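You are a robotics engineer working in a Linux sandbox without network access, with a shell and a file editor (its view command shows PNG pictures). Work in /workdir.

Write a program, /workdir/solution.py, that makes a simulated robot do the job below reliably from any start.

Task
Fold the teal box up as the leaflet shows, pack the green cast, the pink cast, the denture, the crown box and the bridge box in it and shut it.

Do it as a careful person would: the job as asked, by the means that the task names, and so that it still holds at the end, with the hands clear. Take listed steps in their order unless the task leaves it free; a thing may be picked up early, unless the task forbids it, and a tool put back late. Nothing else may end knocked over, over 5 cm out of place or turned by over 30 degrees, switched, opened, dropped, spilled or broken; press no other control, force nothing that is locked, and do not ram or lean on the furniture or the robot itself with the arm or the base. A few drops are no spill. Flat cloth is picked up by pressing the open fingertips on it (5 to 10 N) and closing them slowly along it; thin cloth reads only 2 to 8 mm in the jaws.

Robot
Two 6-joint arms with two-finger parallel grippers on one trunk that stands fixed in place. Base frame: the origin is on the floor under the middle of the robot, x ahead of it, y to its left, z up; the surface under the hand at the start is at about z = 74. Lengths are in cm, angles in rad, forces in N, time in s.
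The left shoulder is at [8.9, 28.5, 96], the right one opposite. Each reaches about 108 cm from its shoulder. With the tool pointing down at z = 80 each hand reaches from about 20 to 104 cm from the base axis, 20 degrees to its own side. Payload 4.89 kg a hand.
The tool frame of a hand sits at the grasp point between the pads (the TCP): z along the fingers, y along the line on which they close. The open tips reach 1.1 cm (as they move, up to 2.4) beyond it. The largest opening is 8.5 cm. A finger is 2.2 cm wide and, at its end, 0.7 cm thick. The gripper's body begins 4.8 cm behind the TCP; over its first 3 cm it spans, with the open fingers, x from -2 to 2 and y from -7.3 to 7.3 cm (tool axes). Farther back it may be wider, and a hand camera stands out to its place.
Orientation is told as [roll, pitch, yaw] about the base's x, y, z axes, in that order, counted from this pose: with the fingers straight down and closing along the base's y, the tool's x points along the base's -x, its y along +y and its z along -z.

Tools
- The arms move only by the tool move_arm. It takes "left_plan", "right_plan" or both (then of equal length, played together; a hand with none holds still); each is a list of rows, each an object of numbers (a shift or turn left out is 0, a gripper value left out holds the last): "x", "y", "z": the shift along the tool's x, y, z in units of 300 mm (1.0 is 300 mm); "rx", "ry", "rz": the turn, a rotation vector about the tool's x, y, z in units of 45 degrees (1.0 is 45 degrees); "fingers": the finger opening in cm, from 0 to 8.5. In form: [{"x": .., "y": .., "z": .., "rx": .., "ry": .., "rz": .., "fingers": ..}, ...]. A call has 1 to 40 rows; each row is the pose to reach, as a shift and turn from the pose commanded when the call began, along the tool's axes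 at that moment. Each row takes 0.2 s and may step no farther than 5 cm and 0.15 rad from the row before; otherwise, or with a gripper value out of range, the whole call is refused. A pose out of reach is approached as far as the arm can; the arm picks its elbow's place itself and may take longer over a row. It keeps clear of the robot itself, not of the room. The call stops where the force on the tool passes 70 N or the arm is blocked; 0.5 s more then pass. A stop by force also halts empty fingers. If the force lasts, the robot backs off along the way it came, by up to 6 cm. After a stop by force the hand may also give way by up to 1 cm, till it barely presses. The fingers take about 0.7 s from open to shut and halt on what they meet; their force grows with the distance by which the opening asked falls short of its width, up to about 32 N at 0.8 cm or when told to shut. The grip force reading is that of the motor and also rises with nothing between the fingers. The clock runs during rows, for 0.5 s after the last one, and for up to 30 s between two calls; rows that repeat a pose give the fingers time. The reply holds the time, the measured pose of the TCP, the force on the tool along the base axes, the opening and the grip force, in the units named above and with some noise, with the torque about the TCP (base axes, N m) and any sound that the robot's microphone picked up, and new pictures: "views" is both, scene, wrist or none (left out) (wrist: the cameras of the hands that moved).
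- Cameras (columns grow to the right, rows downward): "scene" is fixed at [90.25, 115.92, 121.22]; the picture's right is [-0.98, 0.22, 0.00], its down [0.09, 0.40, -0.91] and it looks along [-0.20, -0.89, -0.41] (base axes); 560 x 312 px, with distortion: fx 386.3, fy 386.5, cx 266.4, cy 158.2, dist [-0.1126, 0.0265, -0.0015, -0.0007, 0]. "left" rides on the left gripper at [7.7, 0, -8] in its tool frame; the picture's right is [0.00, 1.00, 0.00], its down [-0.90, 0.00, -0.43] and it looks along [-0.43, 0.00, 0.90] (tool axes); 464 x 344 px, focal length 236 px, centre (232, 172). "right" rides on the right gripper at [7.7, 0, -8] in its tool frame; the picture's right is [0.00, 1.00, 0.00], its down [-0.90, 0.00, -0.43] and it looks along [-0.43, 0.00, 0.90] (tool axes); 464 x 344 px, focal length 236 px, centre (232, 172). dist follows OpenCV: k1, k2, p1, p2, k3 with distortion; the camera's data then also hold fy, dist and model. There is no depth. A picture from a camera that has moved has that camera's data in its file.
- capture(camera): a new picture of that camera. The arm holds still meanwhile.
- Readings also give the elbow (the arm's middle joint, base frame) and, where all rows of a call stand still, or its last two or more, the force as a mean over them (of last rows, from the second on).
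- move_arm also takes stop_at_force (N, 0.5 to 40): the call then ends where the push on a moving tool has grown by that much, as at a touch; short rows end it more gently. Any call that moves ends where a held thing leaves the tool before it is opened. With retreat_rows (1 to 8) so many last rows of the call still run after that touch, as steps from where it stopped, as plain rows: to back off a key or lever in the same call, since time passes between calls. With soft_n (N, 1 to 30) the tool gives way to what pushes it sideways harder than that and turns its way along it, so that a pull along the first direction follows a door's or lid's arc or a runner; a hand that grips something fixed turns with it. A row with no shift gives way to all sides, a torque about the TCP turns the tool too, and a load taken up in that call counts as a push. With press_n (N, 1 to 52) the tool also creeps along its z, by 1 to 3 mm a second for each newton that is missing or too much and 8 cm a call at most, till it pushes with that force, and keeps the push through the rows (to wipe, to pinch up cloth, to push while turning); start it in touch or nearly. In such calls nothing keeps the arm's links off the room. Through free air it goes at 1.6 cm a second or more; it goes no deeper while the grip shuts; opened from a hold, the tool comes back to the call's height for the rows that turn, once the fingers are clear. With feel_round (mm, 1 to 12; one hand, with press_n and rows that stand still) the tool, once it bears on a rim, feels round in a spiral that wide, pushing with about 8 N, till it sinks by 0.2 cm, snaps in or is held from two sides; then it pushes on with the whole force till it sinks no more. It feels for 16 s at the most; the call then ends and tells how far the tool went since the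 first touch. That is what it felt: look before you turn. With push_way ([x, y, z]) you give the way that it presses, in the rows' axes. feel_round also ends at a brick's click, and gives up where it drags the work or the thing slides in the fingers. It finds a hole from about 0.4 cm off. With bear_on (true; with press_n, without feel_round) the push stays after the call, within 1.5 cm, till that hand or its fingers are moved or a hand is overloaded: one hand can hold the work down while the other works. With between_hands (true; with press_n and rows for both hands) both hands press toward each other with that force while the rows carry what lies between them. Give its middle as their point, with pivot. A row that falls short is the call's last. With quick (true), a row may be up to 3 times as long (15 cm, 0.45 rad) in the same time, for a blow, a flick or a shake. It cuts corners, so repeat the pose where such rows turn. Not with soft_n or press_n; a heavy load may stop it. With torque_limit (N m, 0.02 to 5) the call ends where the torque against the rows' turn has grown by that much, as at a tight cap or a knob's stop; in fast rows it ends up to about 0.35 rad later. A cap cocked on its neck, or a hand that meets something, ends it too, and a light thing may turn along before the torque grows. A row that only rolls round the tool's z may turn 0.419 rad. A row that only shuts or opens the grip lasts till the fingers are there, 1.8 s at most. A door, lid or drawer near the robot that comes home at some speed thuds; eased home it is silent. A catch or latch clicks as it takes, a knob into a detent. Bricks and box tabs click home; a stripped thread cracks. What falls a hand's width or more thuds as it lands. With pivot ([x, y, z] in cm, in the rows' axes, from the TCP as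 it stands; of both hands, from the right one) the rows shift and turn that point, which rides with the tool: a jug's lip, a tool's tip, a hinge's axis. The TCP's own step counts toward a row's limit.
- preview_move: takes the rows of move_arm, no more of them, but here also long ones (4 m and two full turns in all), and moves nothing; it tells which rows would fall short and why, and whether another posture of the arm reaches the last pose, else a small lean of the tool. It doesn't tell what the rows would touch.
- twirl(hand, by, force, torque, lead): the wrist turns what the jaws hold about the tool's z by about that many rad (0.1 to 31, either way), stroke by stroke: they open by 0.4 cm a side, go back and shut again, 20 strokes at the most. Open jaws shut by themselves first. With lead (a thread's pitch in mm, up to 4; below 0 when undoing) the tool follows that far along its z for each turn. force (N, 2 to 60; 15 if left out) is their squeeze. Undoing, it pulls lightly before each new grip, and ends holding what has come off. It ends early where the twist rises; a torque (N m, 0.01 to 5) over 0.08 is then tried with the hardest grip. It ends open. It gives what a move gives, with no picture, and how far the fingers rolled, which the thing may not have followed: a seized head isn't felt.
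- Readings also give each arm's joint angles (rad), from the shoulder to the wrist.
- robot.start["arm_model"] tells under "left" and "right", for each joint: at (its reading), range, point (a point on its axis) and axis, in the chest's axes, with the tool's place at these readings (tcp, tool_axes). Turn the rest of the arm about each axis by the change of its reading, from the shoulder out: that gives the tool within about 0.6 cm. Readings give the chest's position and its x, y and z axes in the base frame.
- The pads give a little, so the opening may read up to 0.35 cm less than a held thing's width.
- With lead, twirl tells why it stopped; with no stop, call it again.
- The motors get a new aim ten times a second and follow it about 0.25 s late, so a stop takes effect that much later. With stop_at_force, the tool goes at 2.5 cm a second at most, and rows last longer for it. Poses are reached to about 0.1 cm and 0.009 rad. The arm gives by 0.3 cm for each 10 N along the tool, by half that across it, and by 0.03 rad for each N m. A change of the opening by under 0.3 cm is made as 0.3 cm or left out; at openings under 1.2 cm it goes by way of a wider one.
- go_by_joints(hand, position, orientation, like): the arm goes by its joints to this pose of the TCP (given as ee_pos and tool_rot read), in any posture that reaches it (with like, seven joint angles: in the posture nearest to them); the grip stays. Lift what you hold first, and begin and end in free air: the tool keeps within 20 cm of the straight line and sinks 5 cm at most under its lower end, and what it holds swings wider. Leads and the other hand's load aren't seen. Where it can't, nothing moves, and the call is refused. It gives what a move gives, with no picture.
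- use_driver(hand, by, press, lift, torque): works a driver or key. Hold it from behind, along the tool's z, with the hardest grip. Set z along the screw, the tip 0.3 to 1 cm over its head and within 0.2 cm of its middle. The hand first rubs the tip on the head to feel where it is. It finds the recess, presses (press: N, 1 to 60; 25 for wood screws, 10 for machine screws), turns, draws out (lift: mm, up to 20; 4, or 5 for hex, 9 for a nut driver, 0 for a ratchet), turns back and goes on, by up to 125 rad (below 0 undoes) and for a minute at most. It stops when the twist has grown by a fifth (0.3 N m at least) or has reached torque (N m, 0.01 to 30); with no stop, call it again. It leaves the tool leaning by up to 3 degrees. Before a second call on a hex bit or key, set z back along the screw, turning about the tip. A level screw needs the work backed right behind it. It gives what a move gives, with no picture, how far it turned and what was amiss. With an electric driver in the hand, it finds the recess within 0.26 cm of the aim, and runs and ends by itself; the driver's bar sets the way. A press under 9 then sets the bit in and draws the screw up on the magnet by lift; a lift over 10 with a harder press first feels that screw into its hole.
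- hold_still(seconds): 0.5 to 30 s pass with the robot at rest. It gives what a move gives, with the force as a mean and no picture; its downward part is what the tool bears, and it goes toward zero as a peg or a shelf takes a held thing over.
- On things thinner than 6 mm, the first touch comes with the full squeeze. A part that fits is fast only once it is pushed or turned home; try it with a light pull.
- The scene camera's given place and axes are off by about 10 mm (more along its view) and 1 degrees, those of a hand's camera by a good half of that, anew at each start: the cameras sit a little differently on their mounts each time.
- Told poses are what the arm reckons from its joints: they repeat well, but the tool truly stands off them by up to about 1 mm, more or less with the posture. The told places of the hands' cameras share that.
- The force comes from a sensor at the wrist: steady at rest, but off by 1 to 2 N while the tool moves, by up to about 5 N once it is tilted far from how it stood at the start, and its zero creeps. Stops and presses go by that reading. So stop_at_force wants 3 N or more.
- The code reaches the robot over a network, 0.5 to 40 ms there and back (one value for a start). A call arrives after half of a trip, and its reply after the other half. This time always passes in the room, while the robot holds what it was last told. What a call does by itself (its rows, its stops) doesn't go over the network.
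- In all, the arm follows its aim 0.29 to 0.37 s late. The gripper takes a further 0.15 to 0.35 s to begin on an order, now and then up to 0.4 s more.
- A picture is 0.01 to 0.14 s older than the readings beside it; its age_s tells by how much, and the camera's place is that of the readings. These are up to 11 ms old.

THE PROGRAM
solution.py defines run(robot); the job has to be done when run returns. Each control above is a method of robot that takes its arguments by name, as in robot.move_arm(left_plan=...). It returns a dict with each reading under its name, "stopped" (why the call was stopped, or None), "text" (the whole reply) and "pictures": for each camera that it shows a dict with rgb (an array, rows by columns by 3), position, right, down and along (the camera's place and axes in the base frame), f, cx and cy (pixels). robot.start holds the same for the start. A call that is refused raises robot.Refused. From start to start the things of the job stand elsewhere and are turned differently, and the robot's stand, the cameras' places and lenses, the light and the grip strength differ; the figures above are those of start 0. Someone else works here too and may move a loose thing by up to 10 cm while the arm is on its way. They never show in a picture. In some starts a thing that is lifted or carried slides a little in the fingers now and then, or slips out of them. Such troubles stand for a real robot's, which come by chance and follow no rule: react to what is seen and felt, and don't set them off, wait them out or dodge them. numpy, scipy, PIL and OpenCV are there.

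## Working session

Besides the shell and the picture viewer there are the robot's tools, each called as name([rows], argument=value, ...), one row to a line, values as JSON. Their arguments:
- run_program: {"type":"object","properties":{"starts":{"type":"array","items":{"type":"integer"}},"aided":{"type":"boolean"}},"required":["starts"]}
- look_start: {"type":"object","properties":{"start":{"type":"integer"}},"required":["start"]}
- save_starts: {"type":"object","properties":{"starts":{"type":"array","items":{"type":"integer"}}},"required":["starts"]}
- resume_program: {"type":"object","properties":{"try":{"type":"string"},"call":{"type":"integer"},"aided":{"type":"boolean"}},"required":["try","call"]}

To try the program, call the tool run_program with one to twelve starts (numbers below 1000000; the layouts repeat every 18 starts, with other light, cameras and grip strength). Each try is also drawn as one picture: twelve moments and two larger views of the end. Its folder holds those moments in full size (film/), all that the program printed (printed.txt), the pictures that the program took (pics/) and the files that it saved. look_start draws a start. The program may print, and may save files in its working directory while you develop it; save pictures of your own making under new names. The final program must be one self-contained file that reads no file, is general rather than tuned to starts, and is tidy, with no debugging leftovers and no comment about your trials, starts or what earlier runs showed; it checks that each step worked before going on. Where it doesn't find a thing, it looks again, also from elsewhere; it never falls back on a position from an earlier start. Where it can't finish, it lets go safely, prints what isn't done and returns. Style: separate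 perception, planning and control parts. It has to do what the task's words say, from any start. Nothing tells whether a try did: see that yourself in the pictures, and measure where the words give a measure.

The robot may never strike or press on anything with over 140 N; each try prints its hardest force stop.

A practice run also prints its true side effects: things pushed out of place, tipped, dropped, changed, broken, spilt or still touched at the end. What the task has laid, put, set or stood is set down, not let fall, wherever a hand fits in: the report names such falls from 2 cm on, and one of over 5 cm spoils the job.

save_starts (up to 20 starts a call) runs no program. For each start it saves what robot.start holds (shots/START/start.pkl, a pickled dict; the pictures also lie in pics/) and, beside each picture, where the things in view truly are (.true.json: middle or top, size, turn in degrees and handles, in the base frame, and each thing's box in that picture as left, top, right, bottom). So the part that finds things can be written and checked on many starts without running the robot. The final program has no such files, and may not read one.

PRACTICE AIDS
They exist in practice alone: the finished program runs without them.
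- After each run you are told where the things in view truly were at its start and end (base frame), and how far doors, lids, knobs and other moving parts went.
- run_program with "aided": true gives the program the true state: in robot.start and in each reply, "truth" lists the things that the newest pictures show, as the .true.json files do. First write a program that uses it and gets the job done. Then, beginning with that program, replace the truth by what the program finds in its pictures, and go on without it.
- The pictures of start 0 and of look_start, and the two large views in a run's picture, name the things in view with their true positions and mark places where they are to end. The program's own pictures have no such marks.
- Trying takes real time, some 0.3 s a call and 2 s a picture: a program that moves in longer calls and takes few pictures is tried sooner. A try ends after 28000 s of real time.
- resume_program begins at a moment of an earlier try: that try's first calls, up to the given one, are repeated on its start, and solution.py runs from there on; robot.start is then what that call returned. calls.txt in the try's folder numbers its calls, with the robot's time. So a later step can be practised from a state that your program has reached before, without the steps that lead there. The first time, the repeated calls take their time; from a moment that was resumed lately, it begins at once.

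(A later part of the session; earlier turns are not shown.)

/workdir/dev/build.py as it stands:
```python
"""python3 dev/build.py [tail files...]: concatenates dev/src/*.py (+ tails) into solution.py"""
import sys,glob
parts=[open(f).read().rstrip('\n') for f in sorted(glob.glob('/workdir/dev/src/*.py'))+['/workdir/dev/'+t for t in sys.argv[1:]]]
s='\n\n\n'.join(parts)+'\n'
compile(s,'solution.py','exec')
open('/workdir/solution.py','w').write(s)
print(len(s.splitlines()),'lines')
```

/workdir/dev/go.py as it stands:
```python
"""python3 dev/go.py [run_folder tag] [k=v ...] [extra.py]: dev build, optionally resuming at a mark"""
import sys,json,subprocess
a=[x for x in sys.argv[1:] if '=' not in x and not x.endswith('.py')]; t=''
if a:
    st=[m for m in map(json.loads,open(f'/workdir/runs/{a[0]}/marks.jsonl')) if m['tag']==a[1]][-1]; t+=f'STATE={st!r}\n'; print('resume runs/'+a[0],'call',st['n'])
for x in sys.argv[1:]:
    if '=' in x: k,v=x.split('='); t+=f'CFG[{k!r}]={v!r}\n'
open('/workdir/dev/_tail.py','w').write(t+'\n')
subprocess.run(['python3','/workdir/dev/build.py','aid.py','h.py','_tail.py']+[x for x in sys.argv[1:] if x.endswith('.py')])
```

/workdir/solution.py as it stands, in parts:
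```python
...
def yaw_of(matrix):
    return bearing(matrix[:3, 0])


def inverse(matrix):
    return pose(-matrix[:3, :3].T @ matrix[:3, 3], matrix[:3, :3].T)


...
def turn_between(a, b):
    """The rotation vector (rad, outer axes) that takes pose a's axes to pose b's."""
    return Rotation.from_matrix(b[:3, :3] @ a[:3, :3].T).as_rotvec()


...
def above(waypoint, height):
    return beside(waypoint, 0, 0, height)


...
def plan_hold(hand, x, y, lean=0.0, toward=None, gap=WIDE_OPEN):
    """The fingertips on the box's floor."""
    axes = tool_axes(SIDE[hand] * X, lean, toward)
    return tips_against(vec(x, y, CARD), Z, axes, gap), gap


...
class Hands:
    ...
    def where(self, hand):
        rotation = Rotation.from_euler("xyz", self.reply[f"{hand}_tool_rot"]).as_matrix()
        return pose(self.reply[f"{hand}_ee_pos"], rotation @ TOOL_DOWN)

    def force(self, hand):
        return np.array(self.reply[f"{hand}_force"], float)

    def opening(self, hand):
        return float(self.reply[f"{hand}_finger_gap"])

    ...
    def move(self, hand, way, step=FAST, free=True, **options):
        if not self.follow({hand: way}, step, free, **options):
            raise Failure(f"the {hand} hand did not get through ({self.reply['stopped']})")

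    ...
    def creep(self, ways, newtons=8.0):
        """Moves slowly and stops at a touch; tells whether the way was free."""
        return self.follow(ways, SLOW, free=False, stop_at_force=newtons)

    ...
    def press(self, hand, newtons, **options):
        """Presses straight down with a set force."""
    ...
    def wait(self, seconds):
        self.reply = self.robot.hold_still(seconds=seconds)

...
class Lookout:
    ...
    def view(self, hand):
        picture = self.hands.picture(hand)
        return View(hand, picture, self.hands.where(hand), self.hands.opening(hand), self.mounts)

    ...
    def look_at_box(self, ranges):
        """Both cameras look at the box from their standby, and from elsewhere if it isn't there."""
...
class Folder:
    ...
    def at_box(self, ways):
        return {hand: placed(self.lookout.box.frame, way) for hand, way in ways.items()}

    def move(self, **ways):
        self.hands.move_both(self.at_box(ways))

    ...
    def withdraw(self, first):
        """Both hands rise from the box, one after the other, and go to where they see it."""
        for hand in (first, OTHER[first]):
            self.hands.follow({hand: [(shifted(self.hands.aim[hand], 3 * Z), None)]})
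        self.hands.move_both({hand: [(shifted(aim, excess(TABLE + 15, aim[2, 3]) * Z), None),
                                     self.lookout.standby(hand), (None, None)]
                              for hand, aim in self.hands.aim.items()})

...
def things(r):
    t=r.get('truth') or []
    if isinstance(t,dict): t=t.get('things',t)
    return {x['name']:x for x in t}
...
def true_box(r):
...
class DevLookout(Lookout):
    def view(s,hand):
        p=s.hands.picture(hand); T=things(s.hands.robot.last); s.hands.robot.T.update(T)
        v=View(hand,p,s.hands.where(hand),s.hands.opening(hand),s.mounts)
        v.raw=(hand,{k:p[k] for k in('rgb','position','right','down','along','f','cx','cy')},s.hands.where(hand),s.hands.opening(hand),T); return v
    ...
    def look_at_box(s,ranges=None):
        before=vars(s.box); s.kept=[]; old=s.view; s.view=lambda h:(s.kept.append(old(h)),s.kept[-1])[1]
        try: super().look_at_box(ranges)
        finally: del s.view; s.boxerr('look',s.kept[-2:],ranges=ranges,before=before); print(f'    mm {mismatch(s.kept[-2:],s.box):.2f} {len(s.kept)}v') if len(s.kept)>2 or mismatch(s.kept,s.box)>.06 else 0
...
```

run_program(starts=[190,244,280,143,107,113,116,219], aided=true)

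```text
start 190: the program ran to its end; ended at 782 s after 394 calls; force stops 0; side effects: none; picture: runs/082_start190/film.png
truly, at the start (base frame, cm): teal box middle [76.0, 34.3, 74.1], turned -15.0 degrees; green cast middle [106.1, 68.1, 75.3], turned 134.0 degrees; teal box inside top [76.0, 34.5, 74.3], turned -15.0 degrees; pink cast middle [107.3, 48.9, 75.3], turned -176.0 degrees; denture middle [67.4, -4.4, 75.0], turned -79.0 degrees; crown box middle [46.0, 8.7, 75.1], turned 37.0 degrees; bridge box middle [53.0, 3.4, 75.1], turned 97.0 degrees; teal box left side middle [64.0, 37.5, 74.1], turned to 0.0 degrees (shut 90.0, open 0.0); teal box left back ear middle [66.7, 47.9, 74.1], turned to 0.0 degrees (shut 90.0, open 0.0); teal box left front ear middle [61.3, 27.1, 74.1], turned to -0.0 degrees (shut 90.0, open 0.0); teal box inner wall middle [71.6, 17.8, 74.1], turned to -0.0 degrees (shut 90.0, open 0.0); teal box left lid wing middle [70.6, 58.1, 74.1], turned to 0.0 degrees (shut 90.0, open 0.0); teal box wall top middle [72.4, 20.8, 74.1], turned to -0.0 degrees (shut 90.0, open 0.0); teal box back wall middle [78.8, 44.9, 74.1], turned to -0.0 degrees (shut 90.0, open 0.0); teal box front wall middle [73.2, 23.7, 74.1], turned to -0.0 degrees (shut 90.0, open 0.0)
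truly, at the end (base frame, cm): teal box middle [53.3, 12.1, 74.1], turned -61.0 degrees; green cast middle [63.9, -11.2, 75.3], turned 50.0 degrees; teal box inside top [53.5, 12.2, 74.3], turned -61.0 degrees; pink cast middle [53.2, -14.0, 75.3], turned -80.0 degrees; denture middle [73.0, -20.9, 75.0], turned 120.0 degrees; crown box middle [84.0, -20.0, 75.1], turned -60.0 degrees; bridge box middle [72.1, -32.0, 75.1], turned 31.0 degrees; teal box right lid wing middle [73.5, 11.2, 84.2], turned to 47.4 degrees (shut 90.0, open 0.0); teal box left lid wing middle [63.1, 29.7, 84.2], turned to 50.4 degrees (shut 90.0, open 0.0); teal box lid flap middle [73.7, 23.5, 90.4], turned to 49.9 degrees (shut 90.0, open 0.0); teal box lid middle [69.1, 20.9, 82.8], turned to 6.7 degrees (shut 90.0, open 0.0); teal box right back ear middle [63.6, 10.2, 76.9], turned to 86.2 degrees (shut 90.0, open 0.0); teal box left back ear middle [57.0, 21.9, 76.9], turned to 86.8 degrees (shut 90.0, open 0.0); teal box right side middle [58.0, 3.7, 76.9], turned to 90.1 degrees (shut 90.0, open 0.0); teal box left side middle [48.6, 20.6, 76.9], turned to 90.0 degrees (shut 90.0, open 0.0); teal box wall top middle [46.5, 8.3, 79.7], turned to 89.5 degrees (shut 90.0, open 0.0)
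truly, parts that move: teal box left side turns from 90 (shut) to 0 (open) degrees: 0 at the start, 0 to 156.3 on the way, 90 at the end; teal box left back ear turns from 90 (shut) to 0 (open) degrees: 0 at the start, -63.3 to 149.2 on the way, 86.8 at the end; teal box left front ear turns from 90 (shut) to 0 (open) degrees: -0 at the start, -63.4 to 144.9 on the way, 89.6 at the end; teal box inner wall turns from 90 (shut) to 0 (open) degrees: -0 at the start, -0 to 108.9 on the way, 89.7 at the end; teal box left lid wing turns from 90 (shut) to 0 (open) degrees: 0 at the start, 0 to 112.1 on the way, 50.4 at the end; teal box wall top turns from 90 (shut) to 0 (open) degrees: -0 at the start, -0 to 98.4 on the way, 89.5 at the end; teal box back wall turns from 90 (shut) to 0 (open) degrees: -0 at the start, -0.2 to 86.2 on the way, 37.4 at the end; teal box front wall turns from 90 (shut) to 0 (open) degrees: -0 at the start, -0 to 90.8 on the way, 89.5 at the end

start 244: the program ran to its end; ended at 666 s after 332 calls; force stops 0; side effects: none; picture: runs/082_start244/film.png
truly, at the start (base frame, cm): teal box middle [76.0, 34.3, 74.1], turned -15.0 degrees; green cast middle [106.1, 68.1, 75.3], turned 134.0 degrees; teal box inside top [76.0, 34.5, 74.3], turned -15.0 degrees; pink cast middle [107.3, 48.9, 75.3], turned -176.0 degrees; denture middle [67.4, -4.4, 75.0], turned -79.0 degrees; crown box middle [46.0, 8.7, 75.1], turned 37.0 degrees; bridge box middle [53.0, 3.4, 75.1], turned 97.0 degrees; teal box left side middle [64.0, 37.5, 74.1], turned to 0.0 degrees (shut 90.0, open 0.0); teal box left back ear middle [66.7, 47.9, 74.1], turned to 0.0 degrees (shut 90.0, open 0.0); teal box left front ear middle [61.3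, 27.1, 74.1], turned to -0.0 degrees (shut 90.0, open 0.0); teal box inner wall middle [71.6, 17.8, 74.1], turned to -0.0 degrees (shut 90.0, open 0.0); teal box wall top middle [72.4, 20.8, 74.1], turned to -0.0 degrees (shut 90.0, open 0.0); teal box left lid wing middle [70.6, 58.1, 74.1], turned to 0.0 degrees (shut 90.0, open 0.0); teal box front wall middle [73.2, 23.7, 74.1], turned to -0.0 degrees (shut 90.0, open 0.0); teal box back wall middle [78.8, 44.9, 74.1], turned to -0.0 degrees (shut 90.0, open 0.0); leaflet middle [94.4, 12.5, 87.3], turned -135.0 degrees
truly, at the end (base frame, cm): teal box middle [52.8, 13.0, 74.1], turned -61.0 degrees; green cast middle [63.8, -11.2, 75.3], turned 50.0 degrees; teal box inside top [52.9, 13.1, 74.3], turned -61.0 degrees; pink cast middle [53.0, -14.0, 75.3], turned -81.0 degrees; denture middle [73.1, -21.1, 75.0], turned 120.0 degrees; crown box middle [84.1, -20.0, 75.1], turned -60.0 degrees; bridge box middle [72.1, -31.9, 75.1], turned 30.0 degrees; teal box left lid wing middle [63.2, 30.7, 83.9], turned to 52.2 degrees (shut 90.0, open 0.0); teal box right lid wing middle [73.4, 12.3, 83.8], turned to 48.7 degrees (shut 90.0, open 0.0); teal box lid flap middle [74.1, 24.8, 89.5], turned to 51.1 degrees (shut 90.0, open 0.0); teal box lid middle [69.0, 21.9, 82.4], turned to 1.6 degrees (shut 90.0, open 0.0); teal box left back ear middle [56.6, 22.8, 76.9], turned to 86.4 degrees (shut 90.0, open 0.0); teal box right back ear middle [63.0, 11.0, 76.9], turned to 86.2 degrees (shut 90.0, open 0.0); teal box left side middle [48.1, 21.5, 76.9], turned to 90.2 degrees (shut 90.0, open 0.0); teal box right side middle [57.4, 4.6, 76.9], turned to 90.0 degrees (shut 90.0, open 0.0); teal box wall top middle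 [45.9, 9.3, 79.6], turned to 91.7 degrees (shut 90.0, open 0.0)
truly, parts that move: teal box left side turns from 90 (shut) to 0 (open) degrees: 0 at the start, 0 to 157.7 on the way, 90.2 at the end; teal box left back ear turns from 90 (shut) to 0 (open) degrees: 0 at the start, -68 to 147.3 on the way, 86.4 at the end; teal box left front ear turns from 90 (shut) to 0 (open) degrees: -0 at the start, -68.1 to 145 on the way, 89.6 at the end; teal box inner wall turns from 90 (shut) to 0 (open) degrees: -0 at the start, -0 to 108.9 on the way, 87.5 at the end; teal box wall top turns from 90 (shut) to 0 (open) degrees: -0 at the start, -0 to 98.5 on the way, 91.7 at the end; teal box left lid wing turns from 90 (shut) to 0 (open) degrees: 0 at the start, 0 to 119.3 on the way, 52.2 at the end; teal box front wall turns from 90 (shut) to 0 (open) degrees: -0 at the start, -0 to 90.7 on the way, 89.5 at the end; teal box back wall turns from 90 (shut) to 0 (open) degrees: -0 at the start, -0.1 to 87.1 on the way, 37.7 at the end

start 280: the program ran to its end; ended at 685 s after 347 calls; force stops 0; side effects: none; picture: runs/082_start280/film.png
truly, at the start (base frame, cm): teal box middle [76.0, 34.3, 74.1], turned -15.0 degrees; green cast middle [106.1, 68.1, 75.3], turned 134.0 degrees; teal box inside top [76.0, 34.5, 74.3], turned -15.0 degrees; pink cast middle [107.3, 48.9, 75.3], turned -176.0 degrees; denture middle [67.4, -4.4, 75.0], turned -79.0 degrees; crown box middle [46.0, 8.7, 75.1], turned 37.0 degrees; bridge box middle [53.0, 3.4, 75.1], turned 97.0 degrees; teal box left back ear middle [66.7, 47.9, 74.1], turned to 0.0 degrees (shut 90.0, open 0.0); teal box left side middle [64.0, 37.5, 74.1], turned to 0.0 degrees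 (shut 90.0, open 0.0); teal box inner wall middle [71.6, 17.8, 74.1], turned to -0.0 degrees (shut 90.0, open 0.0); teal box left lid wing middle [70.6, 58.1, 74.1], turned to 0.0 degrees (shut 90.0, open 0.0); teal box wall top middle [72.4, 20.8, 74.1], turned to -0.0 degrees (shut 90.0, open 0.0); teal box left front ear middle [61.3, 27.1, 74.1], turned to -0.0 degrees (shut 90.0, open 0.0); teal box front wall middle [73.2, 23.7, 74.1], turned to -0.0 degrees (shut 90.0, open 0.0); teal box back wall middle [78.8, 44.9, 74.1], turned to -0.0 degrees (shut 90.0, open 0.0); leaflet middle [94.4, 12.5, 87.3], turned -135.0 degrees
truly, at the end (base frame, cm): teal box middle [53.0, 13.0, 74.1], turned -60.0 degrees; green cast middle [63.9, -11.2, 75.3], turned 50.0 degrees; teal box inside top [53.2, 13.1, 74.3], turned -60.0 degrees; pink cast middle [52.9, -13.9, 75.3], turned -81.0 degrees; denture middle [73.1, -21.1, 75.0], turned 119.0 degrees; crown box middle [84.1, -20.1, 75.1], turned -60.0 degrees; bridge box middle [72.1, -32.0, 75.1], turned 30.0 degrees; teal box left lid wing middle [63.3, 31.2, 83.6], turned to 52.7 degrees (shut 90.0, open 0.0); teal box right lid wing middle [74.0, 13.0, 83.5], turned to 48.7 degrees (shut 90.0, open 0.0); teal box lid flap middle [74.5, 25.6, 88.9], turned to 52.2 degrees (shut 90.0, open 0.0); teal box right back ear middle [63.4, 11.3, 76.9], turned to 85.5 degrees (shut 90.0, open 0.0); teal box left back ear middle [56.6, 22.9, 76.9], turned to 86.1 degrees (shut 90.0, open 0.0); teal box lid middle [69.2, 22.5, 82.0], turned to -0.1 degrees (shut 90.0, open 0.0); teal box left side middle [48.2, 21.4, 76.9], turned to 90.0 degrees (shut 90.0, open 0.0); teal box right side middle [57.9, 4.7, 76.9], turned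 to 89.6 degrees (shut 90.0, open 0.0); teal box wall top middle [46.3, 9.1, 79.6], turned to 92.5 degrees (shut 90.0, open 0.0)
truly, parts that move: teal box left back ear turns from 90 (shut) to 0 (open) degrees: 0 at the start, -65.9 to 147.8 on the way, 86.1 at the end; teal box left side turns from 90 (shut) to 0 (open) degrees: 0 at the start, 0 to 157.1 on the way, 90 at the end; teal box inner wall turns from 90 (shut) to 0 (open) degrees: -0 at the start, -0 to 109.8 on the way, 86.8 at the end; teal box left lid wing turns from 90 (shut) to 0 (open) degrees: 0 at the start, 0 to 118.9 on the way, 52.7 at the end; teal box wall top turns from 90 (shut) to 0 (open) degrees: -0 at the start, -0 to 98.4 on the way, 92.5 at the end; teal box left front ear turns from 90 (shut) to 0 (open) degrees: -0 at the start, -65.9 to 146.3 on the way, 89.6 at the end; teal box front wall turns from 90 (shut) to 0 (open) degrees: -0 at the start, -0 to 90.8 on the way, 89.5 at the end; teal box back wall turns from 90 (shut) to 0 (open) degrees: -0 at the start, -0.2 to 86.3 on the way, 36.7 at the end

start 143: the program ran to its end; ended at 663 s after 323 calls; force stops 0; side effects: none; picture: runs/082_start143/film.png
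truly, at the start (base frame, cm): teal box middle [73.7, 22.9, 74.1], turned -52.0 degrees; green cast middle [109.3, 46.8, 75.3], turned 143.0 degrees; teal box inside top [73.8, 23.0, 74.3], turned -52.0 degrees; pink cast middle [103.7, 59.0, 75.3], turned 59.0 degrees; denture middle [81.2, -5.6, 75.0], turned 127.0 degrees; crown box middle [60.1, -1.5, 75.1], turned 179.0 degrees; bridge box middle [43.8, 5.4, 75.1], turned 80.0 degrees; teal box left side middle [66.0, 32.6, 74.1], turned to 0.0 degrees (shut 90.0, open 0.0); teal box left back ear middle [74.5, 39.2, 74.1], turned to 0.0 degrees (shut 90.0, open 0.0); teal box left front ear middle [57.6, 26.0, 74.1], turned to -0.0 degrees (shut 90.0, open 0.0); teal box left lid wing middle [83.8, 45.1, 74.1], turned to 0.0 degrees (shut 90.0, open 0.0); teal box back wall middle [82.3, 29.6, 74.1], turned to -0.0 degrees (shut 90.0, open 0.0); teal box inner wall middle [60.2, 12.4, 74.1], turned to -0.0 degrees (shut 90.0, open 0.0); teal box right front ear middle [72.8, 6.5, 74.1], turned to -0.0 degrees (shut 90.0, open 0.0); teal box wall top middle [62.6, 14.2, 74.1], turned to -0.0 degrees (shut 90.0, open 0.0); teal box front wall middle [65.1, 16.1, 74.1], turned to -0.0 degrees (shut 90.0, open 0.0)
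truly, at the end (base frame, cm): teal box middle [54.9, -0.5, 74.1], turned -54.0 degrees; green cast middle [74.0, -18.0, 75.3], turned 57.0 degrees; teal box inside top [55.1, -0.4, 74.3], turned -54.0 degrees; pink cast middle [59.0, -26.1, 75.3], turned -75.0 degrees; denture middle [76.9, -29.0, 75.0], turned 127.0 degrees; crown box middle [69.1, -37.0, 75.1], turned 127.0 degrees; bridge box middle [85.0, -20.9, 75.1], turned 36.0 degrees; teal box left lid wing middle [63.0, 18.5, 83.8], turned to 51.9 degrees (shut 90.0, open 0.0); teal box right lid wing middle [75.6, 1.5, 83.8], turned to 48.4 degrees (shut 90.0, open 0.0); teal box lid flap middle [74.7, 14.0, 89.3], turned to 51.8 degrees (shut 90.0, open 0.0); teal box lid middle [69.9, 10.5, 82.3], turned to 0.0 degrees (shut 90.0, open 0.0); teal box right back ear middle [65.4, -1.2, 76.9], turned to 86.4 degrees (shut 90.0, open 0.0); teal box left back ear middle [57.4, 9.6, 76.9], turned to 87.9 degrees (shut 90.0, open 0.0); teal box right side middle [60.6, -8.3, 76.9], turned to 90.1 degrees (shut 90.0, open 0.0); teal box left side middle [49.2, 7.3, 76.9], turned to 90.1 degrees (shut 90.0, open 0.0); teal box wall top middle [48.6, -5.1, 79.7], turned to 90.3 degrees (shut 90.0, open 0.0)
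truly, parts that move: teal box left side turns from 90 (shut) to 0 (open) degrees: 0 at the start, 0 to 157 on the way, 90.1 at the end; teal box left back ear turns from 90 (shut) to 0 (open) degrees: 0 at the start, -65.3 to 150.9 on the way, 87.9 at the end; teal box left front ear turns from 90 (shut) to 0 (open) degrees: -0 at the start, -65.4 to 145.1 on the way, 89.6 at the end; teal box left lid wing turns from 90 (shut) to 0 (open) degrees: 0 at the start, 0 to 118.5 on the way, 51.9 at the end; teal box back wall turns from 90 (shut) to 0 (open) degrees: -0 at the start, -0 to 87.9 on the way, 38.2 at the end; teal box inner wall turns from 90 (shut) to 0 (open) degrees: -0 at the start, -0 to 108.8 on the way, 89 at the end; teal box right front ear turns from 90 (shut) to 0 (open) degrees: -0 at the start, -67.2 to 142.5 on the way, 89.6 at the end; teal box wall top turns from 90 (shut) to 0 (open) degrees: -0 at the start, -0 to 98.5 on the way, 90.3 at the end

start 107: the program ran to its end; ended at 710 s after 342 calls; force stops 0; side effects: none; picture: runs/082_start107/film.png
truly, at the start (base frame, cm): teal box middle [73.7, 22.9, 74.1], turned -52.0 degrees; green cast middle [109.3, 46.8, 75.3], turned 143.0 degrees; teal box inside top [73.8, 23.0, 74.3], turned -52.0 degrees; pink cast middle [103.7, 59.0, 75.3], turned 59.0 degrees; denture middle [81.2, -5.6, 75.0], turned 127.0 degrees; crown box middle [60.1, -1.5, 75.1], turned 179.0 degrees; bridge box middle [43.8, 5.4, 75.1], turned 80.0 degrees; teal box right front ear middle [72.8, 6.5, 74.1], turned to -0.0 degrees (shut 90.0, open 0.0); teal box left side middle [66.0, 32.6, 74.1], turned to 0.0 degrees (shut 90.0, open 0.0); teal box inner wall middle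 [60.2, 12.4, 74.1], turned to -0.0 degrees (shut 90.0, open 0.0); teal box left back ear middle [74.5, 39.2, 74.1], turned to 0.0 degrees (shut 90.0, open 0.0); teal box wall top middle [62.6, 14.2, 74.1], turned to -0.0 degrees (shut 90.0, open 0.0); teal box left front ear middle [57.6, 26.0, 74.1], turned to -0.0 degrees (shut 90.0, open 0.0); teal box front wall middle [65.1, 16.1, 74.1], turned to -0.0 degrees (shut 90.0, open 0.0); teal box left lid wing middle [83.8, 45.1, 74.1], turned to 0.0 degrees (shut 90.0, open 0.0); teal box right side middle [81.3, 13.1, 74.1], turned to 0.0 degrees (shut 90.0, open 0.0)
truly, at the end (base frame, cm): teal box middle [55.5, -1.2, 74.1], turned -52.0 degrees; green cast middle [74.1, -20.1, 75.3], turned 56.0 degrees; teal box inside top [55.7, -1.1, 74.3], turned -52.0 degrees; pink cast middle [59.1, -26.2, 75.3], turned -75.0 degrees; denture middle [79.0, -30.1, 75.0], turned 126.0 degrees; crown box middle [70.0, -36.0, 75.1], turned 126.0 degrees; bridge box middle [85.1, -21.0, 75.1], turned 36.0 degrees; teal box left lid wing middle [63.4, 18.2, 83.4], turned to 50.3 degrees (shut 90.0, open 0.0); teal box right lid wing middle [76.4, 1.4, 83.4], turned to 47.2 degrees (shut 90.0, open 0.0); teal box lid flap middle [75.3, 14.0, 88.7], turned to 53.1 degrees (shut 90.0, open 0.0); teal box left back ear middle [57.8, 8.9, 76.9], turned to 87.1 degrees (shut 90.0, open 0.0); teal box right back ear middle [66.0, -1.6, 76.9], turned to 86.4 degrees (shut 90.0, open 0.0); teal box left side middle [49.7, 6.4, 76.9], turned to 90.2 degrees (shut 90.0, open 0.0); teal box lid middle [70.4, 10.2, 81.9], turned to -0.1 degrees (shut 90.0, open 0.0); teal box right side middle [61.4, -8.9, 76.9], turned to 90.3 degrees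 (shut 90.0, open 0.0); teal box wall top middle [49.3, -6.0, 79.7], turned to 89.9 degrees (shut 90.0, open 0.0)
truly, parts that move: teal box right front ear turns from 90 (shut) to 0 (open) degrees: -0 at the start, -66.5 to 145.4 on the way, 89.6 at the end; teal box left side turns from 90 (shut) to 0 (open) degrees: 0 at the start, 0 to 156.5 on the way, 90.2 at the end; teal box inner wall turns from 90 (shut) to 0 (open) degrees: -0 at the start, -0 to 109.2 on the way, 89.4 at the end; teal box left back ear turns from 90 (shut) to 0 (open) degrees: 0 at the start, -63.8 to 149.6 on the way, 87.1 at the end; teal box wall top turns from 90 (shut) to 0 (open) degrees: -0 at the start, -0 to 98.5 on the way, 89.9 at the end; teal box left front ear turns from 90 (shut) to 0 (open) degrees: -0 at the start, -63.9 to 145 on the way, 89.6 at the end; teal box front wall turns from 90 (shut) to 0 (open) degrees: -0 at the start, -0 to 90.8 on the way, 89.5 at the end; teal box left lid wing turns from 90 (shut) to 0 (open) degrees: 0 at the start, 0 to 109.3 on the way, 50.3 at the end

start 113: the program ran to its end; ended at 661 s after 324 calls; force stops 0; side effects: none; picture: runs/082_start113/film.png
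truly, at the start (base frame, cm): teal box middle [75.3, 18.6, 74.1], turned -29.0 degrees; green cast middle [103.9, 54.7, 75.3], turned -34.0 degrees; teal box inside top [75.4, 18.7, 74.3], turned -29.0 degrees; pink cast middle [107.3, 44.4, 75.3], turned -143.0 degrees; denture middle [69.1, -11.9, 75.0], turned -35.0 degrees; crown box middle [52.7, 10.1, 75.1], turned -156.0 degrees; bridge box middle [50.0, -2.8, 75.1], turned -149.0 degrees; teal box inner wall middle [66.9, 3.7, 74.1], turned to -0.0 degrees (shut 90.0, open 0.0); teal box wall top middle [68.4, 6.4, 74.1], turned to -0.0 degrees (shut 90.0, open 0.0); teal box left lid wing middle [76.1, 43.0, 74.1], turned to 0.0 degrees (shut 90.0, open 0.0); teal box left back ear middle [69.8, 34.0, 74.1], turned to 0.0 degrees (shut 90.0, open 0.0); teal box front wall middle [69.9, 9.0, 74.1], turned to -0.0 degrees (shut 90.0, open 0.0); teal box right front ear middle [80.8, 3.1, 74.1], turned to -0.0 degrees (shut 90.0, open 0.0); teal box left side middle [64.5, 24.7, 74.1], turned to 0.0 degrees (shut 90.0, open 0.0); teal box left front ear middle [59.2, 15.3, 74.1], turned to -0.0 degrees (shut 90.0, open 0.0); teal box lid middle [85.8, 37.1, 74.1], turned to 0.0 degrees (shut 90.0, open 0.0)
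truly, at the end (base frame, cm): teal box middle [54.9, 1.0, 74.1], turned -57.0 degrees; green cast middle [59.0, -25.0, 75.3], turned 54.0 degrees; teal box inside top [55.1, 1.1, 74.3], turned -57.0 degrees; pink cast middle [81.0, -10.1, 75.3], turned -77.0 degrees; denture middle [77.1, -29.2, 75.0], turned 174.0 degrees; crown box middle [69.3, -37.1, 75.1], turned 124.0 degrees; bridge box middle [85.1, -20.9, 75.1], turned -147.0 degrees; teal box right lid wing middle [75.5, 1.7, 83.8], turned to 49.0 degrees (shut 90.0, open 0.0); teal box left lid wing middle [64.1, 19.4, 83.9], turned to 52.8 degrees (shut 90.0, open 0.0); teal box lid flap middle [75.4, 14.3, 89.4], turned to 51.5 degrees (shut 90.0, open 0.0); teal box lid middle [70.4, 11.0, 82.4], turned to 0.0 degrees (shut 90.0, open 0.0); teal box right back ear middle [65.2, -0.3, 76.9], turned to 87.1 degrees (shut 90.0, open 0.0); teal box left back ear middle [58.0, 11.0, 76.9], turned to 85.9 degrees (shut 90.0, open 0.0); teal box right side middle [60.1, -7.1, 76.9], turned to 90.0 degrees (shut 90.0, open 0.0); teal box left side middle [49.7, 9.1, 76.9], turned to 89.7 degrees (shut 90.0, open 0.0); teal box wall top middle [48.3, -3.2, 79.7], turned to 89.9 degrees (shut 90.0, open 0.0)
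truly, parts that move: teal box inner wall turns from 90 (shut) to 0 (open) degrees: -0 at the start, -0 to 108.7 on the way, 89.3 at the end; teal box wall top turns from 90 (shut) to 0 (open) degrees: -0 at the start, -0 to 98.4 on the way, 89.9 at the end; teal box left lid wing turns from 90 (shut) to 0 (open) degrees: 0 at the start, 0 to 119.7 on the way, 52.8 at the end; teal box left back ear turns from 90 (shut) to 0 (open) degrees: 0 at the start, -65.2 to 145.1 on the way, 85.9 at the end; teal box front wall turns from 90 (shut) to 0 (open) degrees: -0 at the start, -0 to 90.9 on the way, 89.5 at the end; teal box right front ear turns from 90 (shut) to 0 (open) degrees: -0 at the start, -63.3 to 144.3 on the way, 89.6 at the end; teal box left side turns from 90 (shut) to 0 (open) degrees: 0 at the start, 0 to 156.9 on the way, 89.7 at the end; teal box left front ear turns from 90 (shut) to 0 (open) degrees: -0 at the start, -65.3 to 142.3 on the way, 89.6 at the end

start 116: the program ran to its end; ended at 680 s after 325 calls; force stops 0; side effects: none; picture: runs/082_start116/film.png
truly, at the start (base frame, cm): teal box middle [74.7, 27.1, 74.1], turned -48.0 degrees; green cast middle [98.0, 60.3, 75.3], turned -131.0 degrees; teal box inside top [74.9, 27.2, 74.3], turned -48.0 degrees; pink cast middle [112.3, 45.9, 75.3], turned 90.0 degrees; denture middle [54.0, -12.4, 75.0], turned -65.0 degrees; crown box middle [51.7, 16.1, 75.1], turned 149.0 degrees; bridge box middle [54.8, 0.1, 75.1], turned 150.0 degrees; teal box right front ear middle [75.2, 10.7, 74.1], turned to -0.0 degrees (shut 90.0, open 0.0); teal box left front ear middle [58.4, 29.0, 74.1], turned to -0.0 degrees (shut 90.0, open 0.0); teal box left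 side middle [66.3, 36.3, 74.1], turned to -0.0 degrees (shut 90.0, open 0.0); teal box inner wall middle [62.2, 15.6, 74.1], turned to -0.0 degrees (shut 90.0, open 0.0); teal box wall top middle [64.4, 17.7, 74.1], turned to -0.0 degrees (shut 90.0, open 0.0); teal box left back ear middle [74.3, 43.5, 74.1], turned to 0.0 degrees (shut 90.0, open 0.0); teal box front wall middle [66.7, 19.7, 74.1], turned to -0.0 degrees (shut 90.0, open 0.0); teal box right side middle [83.1, 18.0, 74.1], turned to 0.0 degrees (shut 90.0, open 0.0); teal box left lid wing middle [83.1, 50.1, 74.1], turned to 0.0 degrees (shut 90.0, open 0.0)
truly, at the end (base frame, cm): teal box middle [55.9, -1.0, 74.1], turned -55.0 degrees; green cast middle [58.8, -27.3, 75.3], turned 55.0 degrees; teal box inside top [56.0, -0.9, 74.3], turned -55.0 degrees; pink cast middle [79.9, -39.0, 75.3], turned -75.0 degrees; denture middle [85.1, -21.1, 75.0], turned 176.0 degrees; crown box middle [69.0, -37.0, 75.1], turned 127.0 degrees; bridge box middle [77.0, -29.0, 75.1], turned -143.0 degrees; teal box left lid wing middle [64.7, 17.8, 83.7], turned to 52.4 degrees (shut 90.0, open 0.0); teal box right lid wing middle [76.7, 0.5, 83.6], turned to 48.4 degrees (shut 90.0, open 0.0); teal box lid flap middle [76.2, 13.0, 89.0], turned to 55.1 degrees (shut 90.0, open 0.0); teal box lid middle [71.2, 9.6, 82.1], turned to -0.0 degrees (shut 90.0, open 0.0); teal box right back ear middle [66.3, -2.0, 76.9], turned to 86.1 degrees (shut 90.0, open 0.0); teal box left back ear middle [58.7, 9.1, 76.9], turned to 86.1 degrees (shut 90.0, open 0.0); teal box left side middle [50.4, 6.9, 76.9], turned to 90.0 degrees (shut 90.0, open 0.0); teal box right side middle [61.4, -9.0, 76.9], turned to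 90.0 degrees (shut 90.0, open 0.0); teal box wall top middle [49.4, -5.5, 79.6], turned to 91.3 degrees (shut 90.0, open 0.0)
truly, parts that move: teal box right front ear turns from 90 (shut) to 0 (open) degrees: -0 at the start, -68.1 to 144.2 on the way, 89.6 at the end; teal box left front ear turns from 90 (shut) to 0 (open) degrees: -0 at the start, -64.7 to 144.4 on the way, 89.6 at the end; teal box left side turns from 90 (shut) to 0 (open) degrees: -0 at the start, -0 to 156.7 on the way, 90 at the end; teal box inner wall turns from 90 (shut) to 0 (open) degrees: -0 at the start, -0 to 108.7 on the way, 87.9 at the end; teal box wall top turns from 90 (shut) to 0 (open) degrees: -0 at the start, -0 to 98.4 on the way, 91.3 at the end; teal box left back ear turns from 90 (shut) to 0 (open) degrees: 0 at the start, -64.6 to 148.2 on the way, 86.1 at the end; teal box front wall turns from 90 (shut) to 0 (open) degrees: -0 at the start, -0 to 90.8 on the way, 89.5 at the end; teal box right side turns from 90 (shut) to 0 (open) degrees: 0 at the start, 0 to 157.8 on the way, 90 at the end

start 219: the program ran to its end; ended at 669 s after 324 calls; force stops 0; side effects: none; picture: runs/082_start219/film.png
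truly, at the start (base frame, cm): teal box middle [78.9, 26.2, 74.1], turned -40.0 degrees; green cast middle [110.9, 46.4, 75.3], turned 27.0 degrees; teal box inside top [79.0, 26.3, 74.3], turned -40.0 degrees; pink cast middle [104.7, 57.2, 75.3], turned -163.0 degrees; denture middle [59.4, -16.8, 75.0], turned 34.0 degrees; crown box middle [47.0, -1.3, 75.1], turned -102.0 degrees; bridge box middle [51.7, 16.2, 75.1], turned -173.0 degrees; teal box left back ear middle [76.2, 42.4, 74.1], turned to 0.0 degrees (shut 90.0, open 0.0); teal box left side middle [69.3, 34.1, 74.1], turned to 0.0 degrees (shut 90.0, open 0.0); teal box left lid wing middle [84.0, 50.1, 74.1], turned to 0.0 degrees (shut 90.0, open 0.0); teal box left front ear middle [62.5, 25.8, 74.1], turned to -0.0 degrees (shut 90.0, open 0.0); teal box inner wall middle [68.0, 13.0, 74.1], turned to -0.0 degrees (shut 90.0, open 0.0); teal box back wall middle [85.8, 34.6, 74.1], turned to -0.0 degrees (shut 90.0, open 0.0); teal box wall top middle [69.9, 15.4, 74.1], turned to -0.0 degrees (shut 90.0, open 0.0); teal box lid middle [92.5, 42.6, 74.1], turned to 0.0 degrees (shut 90.0, open 0.0); teal box front wall middle [71.9, 17.7, 74.1], turned to -0.0 degrees (shut 90.0, open 0.0)
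truly, at the end (base frame, cm): teal box middle [54.6, -1.8, 74.1], turned -58.0 degrees; green cast middle [69.1, -22.9, 75.3], turned 51.0 degrees; teal box inside top [54.7, -1.7, 74.3], turned -58.0 degrees; pink cast middle [59.0, -27.0, 75.3], turned -81.0 degrees; denture middle [81.0, -39.0, 75.0], turned 120.0 degrees; crown box middle [79.1, -28.1, 75.1], turned -150.0 degrees; bridge box middle [70.1, -36.0, 75.1], turned -150.0 degrees; teal box left lid wing middle [64.1, 16.7, 83.6], turned to 50.9 degrees (shut 90.0, open 0.0); teal box right lid wing middle [75.5, -1.2, 83.5], turned to 47.5 degrees (shut 90.0, open 0.0); teal box lid flap middle [75.5, 11.4, 89.0], turned to 52.2 degrees (shut 90.0, open 0.0); teal box left back ear middle [57.8, 8.1, 76.9], turned to 86.1 degrees (shut 90.0, open 0.0); teal box lid middle [70.3, 8.1, 82.1], turned to -0.0 degrees (shut 90.0, open 0.0); teal box right back ear middle [64.9, -3.2, 76.9], turned to 85.8 degrees (shut 90.0, open 0.0); teal box left side middle [49.4, 6.3, 76.9], turned to 90.0 degrees (shut 90.0, open 0.0); teal box right side middle [59.7, -10.0, 76.9], turned to 89.8 degrees (shut 90.0, open 0.0); teal box wall top middle [47.9, -6.0, 79.6], turned to 92.1 degrees (shut 90.0, open 0.0)
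truly, parts that move: teal box left back ear turns from 90 (shut) to 0 (open) degrees: 0 at the start, -66.1 to 147.2 on the way, 86.1 at the end; teal box left side turns from 90 (shut) to 0 (open) degrees: 0 at the start, 0 to 157.2 on the way, 90 at the end; teal box left lid wing turns from 90 (shut) to 0 (open) degrees: 0 at the start, 0 to 112.8 on the way, 50.9 at the end; teal box left front ear turns from 90 (shut) to 0 (open) degrees: -0 at the start, -66.1 to 144.4 on the way, 89.6 at the end; teal box inner wall turns from 90 (shut) to 0 (open) degrees: -0 at the start, -0 to 107.5 on the way, 87.1 at the end; teal box back wall turns from 90 (shut) to 0 (open) degrees: -0 at the start, -0 to 87.8 on the way, 37.1 at the end; teal box wall top turns from 90 (shut) to 0 (open) degrees: -0 at the start, -0 to 98.4 on the way, 92.1 at the end; teal box lid turns from 90 (shut) to 0 (open) degrees: 0 at the start, -0.1 to 8.1 on the way, -0 at the end
```

```bash
cd /workdir && for d in runs/082_*; do echo == $d; sed -n '/MARK backears/,$p' $d/out.txt | grep -v "held thing" | sed -e 's/LS=90 RS=90 LFE=90 RFE=90 LBE=8. RBE=8. FW=[0-9]* WT=[0-9]* IW=[0-9]*//g' -e 's/| tip in [^|]*|/|/' | grep -v MARK | cut -c1-170; grep -c Trouble $d/out.txt; done
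```

```text
== runs/082_start107
b0.25    box 0.29,0.02,-0.99 | tip in 0.43 z 1.05 edge in 0.73 z 0.09 F[-0.5 -0.3  4.1] R[-7.7  2.8 43.5] BW=0.0 LW=1.2
raise    box 0.29,0.02,-0.99 | tip in 1.41 z 14.44 edge in 0.43 z 0.00 F[ 0.5 -0.4 -0.7] R[-8.2  3.7 44.5] BW=0.0
Trouble while trying to fold the lid's wings: the wing is not between the fingers.
[299 t=610] look box 55.1,-0.9,-53.0 err -0.09,0.13,0.1 | true  LW=1 | seen LW=-4 RW=-4
b0.67    box 0.37,-0.06,-1.34 | tip in 0.81 z 1.05 edge in 0.97 z 0.82 F[-3.5 -0.2  4.2] R[-5.6  0.9 43.6] BW=2.4 LW=1.2
raise    box 0.46,-0.02,-1.84 | tip in 1.36 z 14.50 edge in 0.73 z 0.06 F[-0.8  0.7  0.4] R[-4.8  3.  35.3] BW=86.9 LW=4.8
[328 t=679] look box 55.5,-1.2,-52.3 err -0.08,0.05,0.1 | true  BW=36 LW=50 RW=47 | seen BW=36 LW=51 RW=50
[342 t=710] look box 55.5,-1.2,-52.5 err -0.06,0.17,0.3 | true  BW=36 FLAP=53 LW=50 RW=47 | seen BW=36 LID=2 FLAP=48
1
== runs/082_start113
b0.11    box -0.00,0.12,-0.86 | tip in 0.37 z 1.03 edge in 0.38 z 1.19 F[-1.2  1.4  1.4] R[-2.1 -5.9 45.7] BW=3.4 LW=2.0
raise    box 0.08,0.19,-1.26 | tip in 1.46 z 14.51 edge in 0.25 z 0.10 F[-1.   0.5  1. ] R[-1.5 -4.9 45.7] BW=87.7 LW=4.0
[310 t=628] look box 54.8,1.0,-57.0 err 0.16,0.04,0.0 | true  BW=38 LW=53 RW=49 | seen BW=37 LID=3 LW=53 RW=50
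[324 t=661] look box 54.9,1.0,-57.1 err 0.13,0.06,0.0 | true  BW=39 FLAP=52 LW=53 RW=49 | seen BW=38 LID=3 FLAP=45
0
== runs/082_start116
b0.21    box 0.09,0.04,-0.76 | tip in 0.46 z 1.08 edge in 0.43 z 1.16 F[-2.3 -1.8  1.4] R[-1.6 -5.6 45.7] BW=3.3 LW=2.0
raise    box 0.15,0.10,-1.13 | tip in 1.37 z 14.61 edge in 0.31 z 0.11 F[-1.3  0.8 -0.4] R[-0.9 -4.3 45.2] BW=87.0 LW=4.2
[311 t=647] look box 55.8,-1.0,-55.2 err 0.04,0.13,0.1 | true  BW=36 LW=52 RW=48 | seen BW=36 LID=3 LW=52 RW=49
[325 t=680] look box 55.9,-1.0,-55.2 err 0.03,0.13,-0.0 | true  BW=37 FLAP=55 LW=52 RW=48 | seen BW=36 LID=3 FLAP=52
0
== runs/082_start143
b0.25    box 0.19,0.10,-0.50 | tip in 0.42 z 1.06 edge in 0.41 z 1.04 F[-4.2 -0.4  2.9] R[-5.6 -4.5 46.5] BW=3.0 LW=1.6
raise    box 0.25,0.18,-1.15 | tip in 1.41 z 14.48 edge in 0.41 z 0.04 F[-1.9  0.5  0.5] R[-3.3 -5.9 46.5] BW=87.9 LW=4.0
[309 t=631] look box 54.9,-0.5,-53.6 err -0.11,0.04,-0.3 | true  BW=38 LW=52 RW=48 | seen BW=38 LID=1 LW=53 RW=50
[323 t=662] look box 54.9,-0.5,-53.7 err -0.08,0.02,-0.1 | true  BW=38 FLAP=52 LW=52 RW=48 | seen BW=37 LID=3 FLAP=46
0
== runs/082_start190
b0.40    box 0.26,0.11,-1.05 | tip in 0.52 z 1.01 edge in 0.74 z 1.01 F[-1.8  2.1  3.4] R[-4.6  1.  44.1] BW=1.5 LW=7.1
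raise    box 0.31,0.10,-1.36 | tip in 1.39 z 14.59 edge in 0.51 z -0.00 F[2.3 0.6 1. ] R[-5.8  2.  44.3] BW=1.0
Trouble while trying to fold the lid's wings: the wing is not between the fingers.
[352 t=680] look box 52.9,12.6,-60.8 err -0.08,0.06,0.1 | true  LW=7 | seen LW=-2 RW=-5
b0.49    box 0.27,0.04,-0.97 | tip in 0.62 z 1.05 edge in 0.72 z 1.01 F[-1.9  1.7  5.1] R[-6.3  4.5 43.1] BW=1.5 LW=7.1
raise    box 0.42,0.07,-1.94 | tip in 1.38 z 14.46 edge in 0.69 z 0.09 F[1.3 2.  2.2] R[-3.6  1.6 45.4] BW=82.7 LW=4.6
   MOVED 374 teal box [52.2 12.2 74.2] [53.2 12.1 74.2] tilt 0 hand 26
[380 t=748] look box 53.2,12.1,-60.5 err -0.12,0.06,0.1 | true  BW=37 LID=7 LW=50 RW=47 | seen BW=36 LID=8 LW=53 RW=48
[394 t=782] look box 53.3,12.1,-60.9 err -0.08,0.05,0.3 | true  BW=37 LID=7 FLAP=50 LW=50 RW=47 | seen BW=36 LID=10 FLAP=44
1
== runs/082_start219
b0.38    box 0.26,-0.03,-1.45 | tip in 0.62 z 1.06 edge in 0.91 z 0.80 F[-0.3  0.2  1.3] R[-5.6  0.7 45.5] BW=2.3 LW=1.3
raise    box 0.33,0.00,-1.87 | tip in 1.39 z 14.56 edge in 0.60 z 0.05 F[1.  0.7 0.7] R[-5.   3.1 39.9] BW=87.3 LW=4.8
[310 t=638] look box 54.4,-1.8,-57.7 err 0.06,0.14,0.4 | true  BW=36 LW=51 RW=48 | seen BW=37 LW=52 RW=48
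[324 t=668] look box 54.5,-1.8,-57.7 err 0.05,0.17,0.1 | true  BW=37 FLAP=52 LW=51 RW=48 | seen BW=38 LID=1 FLAP=51
0
== runs/082_start244
b0.18    box 0.06,-0.01,-0.53 | tip in 0.36 z 1.05 edge in 0.32 z 1.30 F[-4.5  1.1  3. ] R[-0.3 -5.  45.6] BW=2.1 LW=8.5
raise    box 0.13,0.07,-0.98 | tip in 1.39 z 14.49 edge in 0.27 z 0.05 F[-1.1  1.7 -0.1] R[-0.3 -4.8 45.4] BW=86.7 LW=4.2
[318 t=634] look box 52.7,13.0,-61.1 err 0.04,0.14,0.1 | true  BW=37 LID=1 LW=52 RW=49 | seen BW=37 LID=2 LW=52 RW=50
[332 t=666] look box 52.8,13.0,-61.1 err 0.03,0.13,0.0 | true  BW=38 LID=2 FLAP=51 LW=52 RW=49 | seen BW=36 LID=5 FLAP=46
0
== runs/082_start280
b0.23    box 0.15,-0.12,-0.63 | tip in 0.49 z 1.07 edge in 0.43 z 1.22 F[-0.7 -0.4  3.5] R[-2.9 -5.2 47.9] BW=3.4 LW=2.5
raise    box 0.22,-0.04,-0.92 | tip in 1.38 z 14.51 edge in 0.35 z 0.03 F[ 0.3  1.3 -0.6] R[-2.7 -5.5 47.9] BW=86.2 LW=4.3
[333 t=653] look box 53.0,13.0,-59.6 err -0.09,0.22,0.0 | true  BW=36 LW=53 RW=49 | seen BW=35 LID=2 LW=52 RW=50
[347 t=685] look box 53.0,13.0,-59.8 err -0.08,0.24,0.2 | true  BW=37 FLAP=52 LW=53 RW=49 | seen BW=35 LID=3 FLAP=47
0
```

```bash
cd /workdir
cat > dev/y3.py <<'E'
def rr(job,tag):
    H=job.hands; box=job.lookout.box.frame; job.lookout.view('right'); r=H.robot.last
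    W=inverse(box)@H.where('right'); g=H.opening('right'); A=inverse(box)@H.aim['right']
    B=inverse(box)@true_box(r) if 'teal box' in things(r) else np.eye(4)*np.nan
    print(f"{tag:8s} box {B[0,3]:.2f},{B[1,3]:.2f},{yaw_of(B):.2f} R tcp {np.round(W[:3,3],2)} rot {np.round(np.degrees(box[:3,:3].T@box[:3,:3]@(A[:3,:3]@turn_between(A,W))),1)} g{g:.2f} F{np.round(box[:3,:3].T@H.force('right'),1)} M{np.round(box[:3,:3].T@np.array(H.reply['right_moment'])*100)} grip {H.reply['right_grasp_force']}")
def main(job,tag):
    F=job.folder; H=job.hands; L=job.lookout
    for name,holding in (('18',plan_hold("right", 3.5, -0.5, 18, gap=6)),('10',plan_hold("right", 3.5, -0.5, 10, gap=6))):
        print('====',name)
        F.move(right=[above(holding,13),above(holding,6.5)])
        H.creep(F.at_box({'right':[above(holding,.3)]}),10); rr(job,'down')
        for n in (10,20,30,38,46):
            H.press('right',n,bear_on=True); rr(job,f'p{n}')
        for k in range(2): H.wait(4); rr(job,'wait')
        F.withdraw('right'); L.look_at_box({})
E
python3 dev/go.py 082_start107 backears y3.py
```

```text
2509 lines
resume runs/082_start107 call 279
```

resume_program(try="082_start107", call=279, aided=true)

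```text
start 107: the program ran to its end; ended at 628 s after 46 calls; force stops 0; side effects: none; picture: runs/083_start107/film.png
truly, at the start (base frame, cm): teal box middle [73.7, 22.9, 74.1], turned -52.0 degrees; green cast middle [109.3, 46.8, 75.3], turned 143.0 degrees; teal box inside top [73.8, 23.0, 74.3], turned -52.0 degrees; pink cast middle [103.7, 59.0, 75.3], turned 59.0 degrees; denture middle [81.2, -5.6, 75.0], turned 127.0 degrees; crown box middle [60.1, -1.5, 75.1], turned 179.0 degrees; bridge box middle [43.8, 5.4, 75.1], turned 80.0 degrees; teal box right front ear middle [72.8, 6.5, 74.1], turned to -0.0 degrees (shut 90.0, open 0.0); teal box left side middle [66.0, 32.6, 74.1], turned to 0.0 degrees (shut 90.0, open 0.0); teal box inner wall middle [60.2, 12.4, 74.1], turned to -0.0 degrees (shut 90.0, open 0.0); teal box left back ear middle [74.5, 39.2, 74.1], turned to 0.0 degrees (shut 90.0, open 0.0); teal box wall top middle [62.6, 14.2, 74.1], turned to -0.0 degrees (shut 90.0, open 0.0); teal box left front ear middle [57.6, 26.0, 74.1], turned to -0.0 degrees (shut 90.0, open 0.0); teal box front wall middle [65.1, 16.1, 74.1], turned to -0.0 degrees (shut 90.0, open 0.0); teal box left lid wing middle [83.8, 45.1, 74.1], turned to 0.0 degrees (shut 90.0, open 0.0); teal box right side middle [81.3, 13.1, 74.1], turned to 0.0 degrees (shut 90.0, open 0.0)
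truly, at the end (base frame, cm): teal box middle [55.2, -0.3, 74.2], turned -52.0 degrees; green cast middle [74.1, -20.1, 75.3], turned 56.0 degrees; teal box inside top [55.4, -0.2, 74.3], turned -52.0 degrees; pink cast middle [59.1, -26.2, 75.3], turned -75.0 degrees; denture middle [79.0, -30.1, 75.0], turned 126.0 degrees; crown box middle [70.0, -36.0, 75.1], turned 126.0 degrees; bridge box middle [85.1, -21.0, 75.1], turned 36.0 degrees; teal box left side middle [49.3, 7.3, 76.9], turned to 90.3 degrees (shut 90.0, open 0.0); teal box right side middle [61.2, -7.9, 76.9], turned to 90.4 degrees (shut 90.0, open 0.0); teal box left back ear middle [57.4, 9.9, 76.9], turned to 87.1 degrees (shut 90.0, open 0.0); teal box right back ear middle [65.7, -0.6, 76.9], turned to 86.2 degrees (shut 90.0, open 0.0); teal box wall top middle [49.1, -5.1, 79.7], turned to 89.7 degrees (shut 90.0, open 0.0); teal box inner wall middle [49.4, -4.9, 76.9], turned to 89.5 degrees (shut 90.0, open 0.0); teal box front wall middle [48.8, -5.3, 76.9], turned to 89.5 degrees (shut 90.0, open 0.0); teal box back wall middle [63.9, 6.4, 74.1], turned to -0.0 degrees (shut 90.0, open 0.0); teal box left lid wing middle [65.4, 22.0, 74.2], turned to 0.0 degrees (shut 90.0, open 0.0)
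truly, parts that move: teal box right front ear turns from 90 (shut) to 0 (open) degrees: -0 at the start, -66.5 to 145.4 on the way, 89.6 at the end; teal box left side turns from 90 (shut) to 0 (open) degrees: 0 at the start, 0 to 156.5 on the way, 90.3 at the end; teal box inner wall turns from 90 (shut) to 0 (open) degrees: -0 at the start, -0 to 109.2 on the way, 89.5 at the end; teal box left back ear turns from 90 (shut) to 0 (open) degrees: 0 at the start, -63.8 to 149.6 on the way, 87.1 at the end; teal box wall top turns from 90 (shut) to 0 (open) degrees: -0 at the start, -0 to 98.5 on the way, 89.7 at the end; teal box left front ear turns from 90 (shut) to 0 (open) degrees: -0 at the start, -63.9 to 145 on the way, 89.6 at the end; teal box front wall turns from 90 (shut) to 0 (open) degrees: -0 at the start, -0 to 90.8 on the way, 89.5 at the end; teal box left lid wing turns from 90 (shut) to 0 (open) degrees: 0 at the start, 0 to 0 on the way, 0 at the end
```

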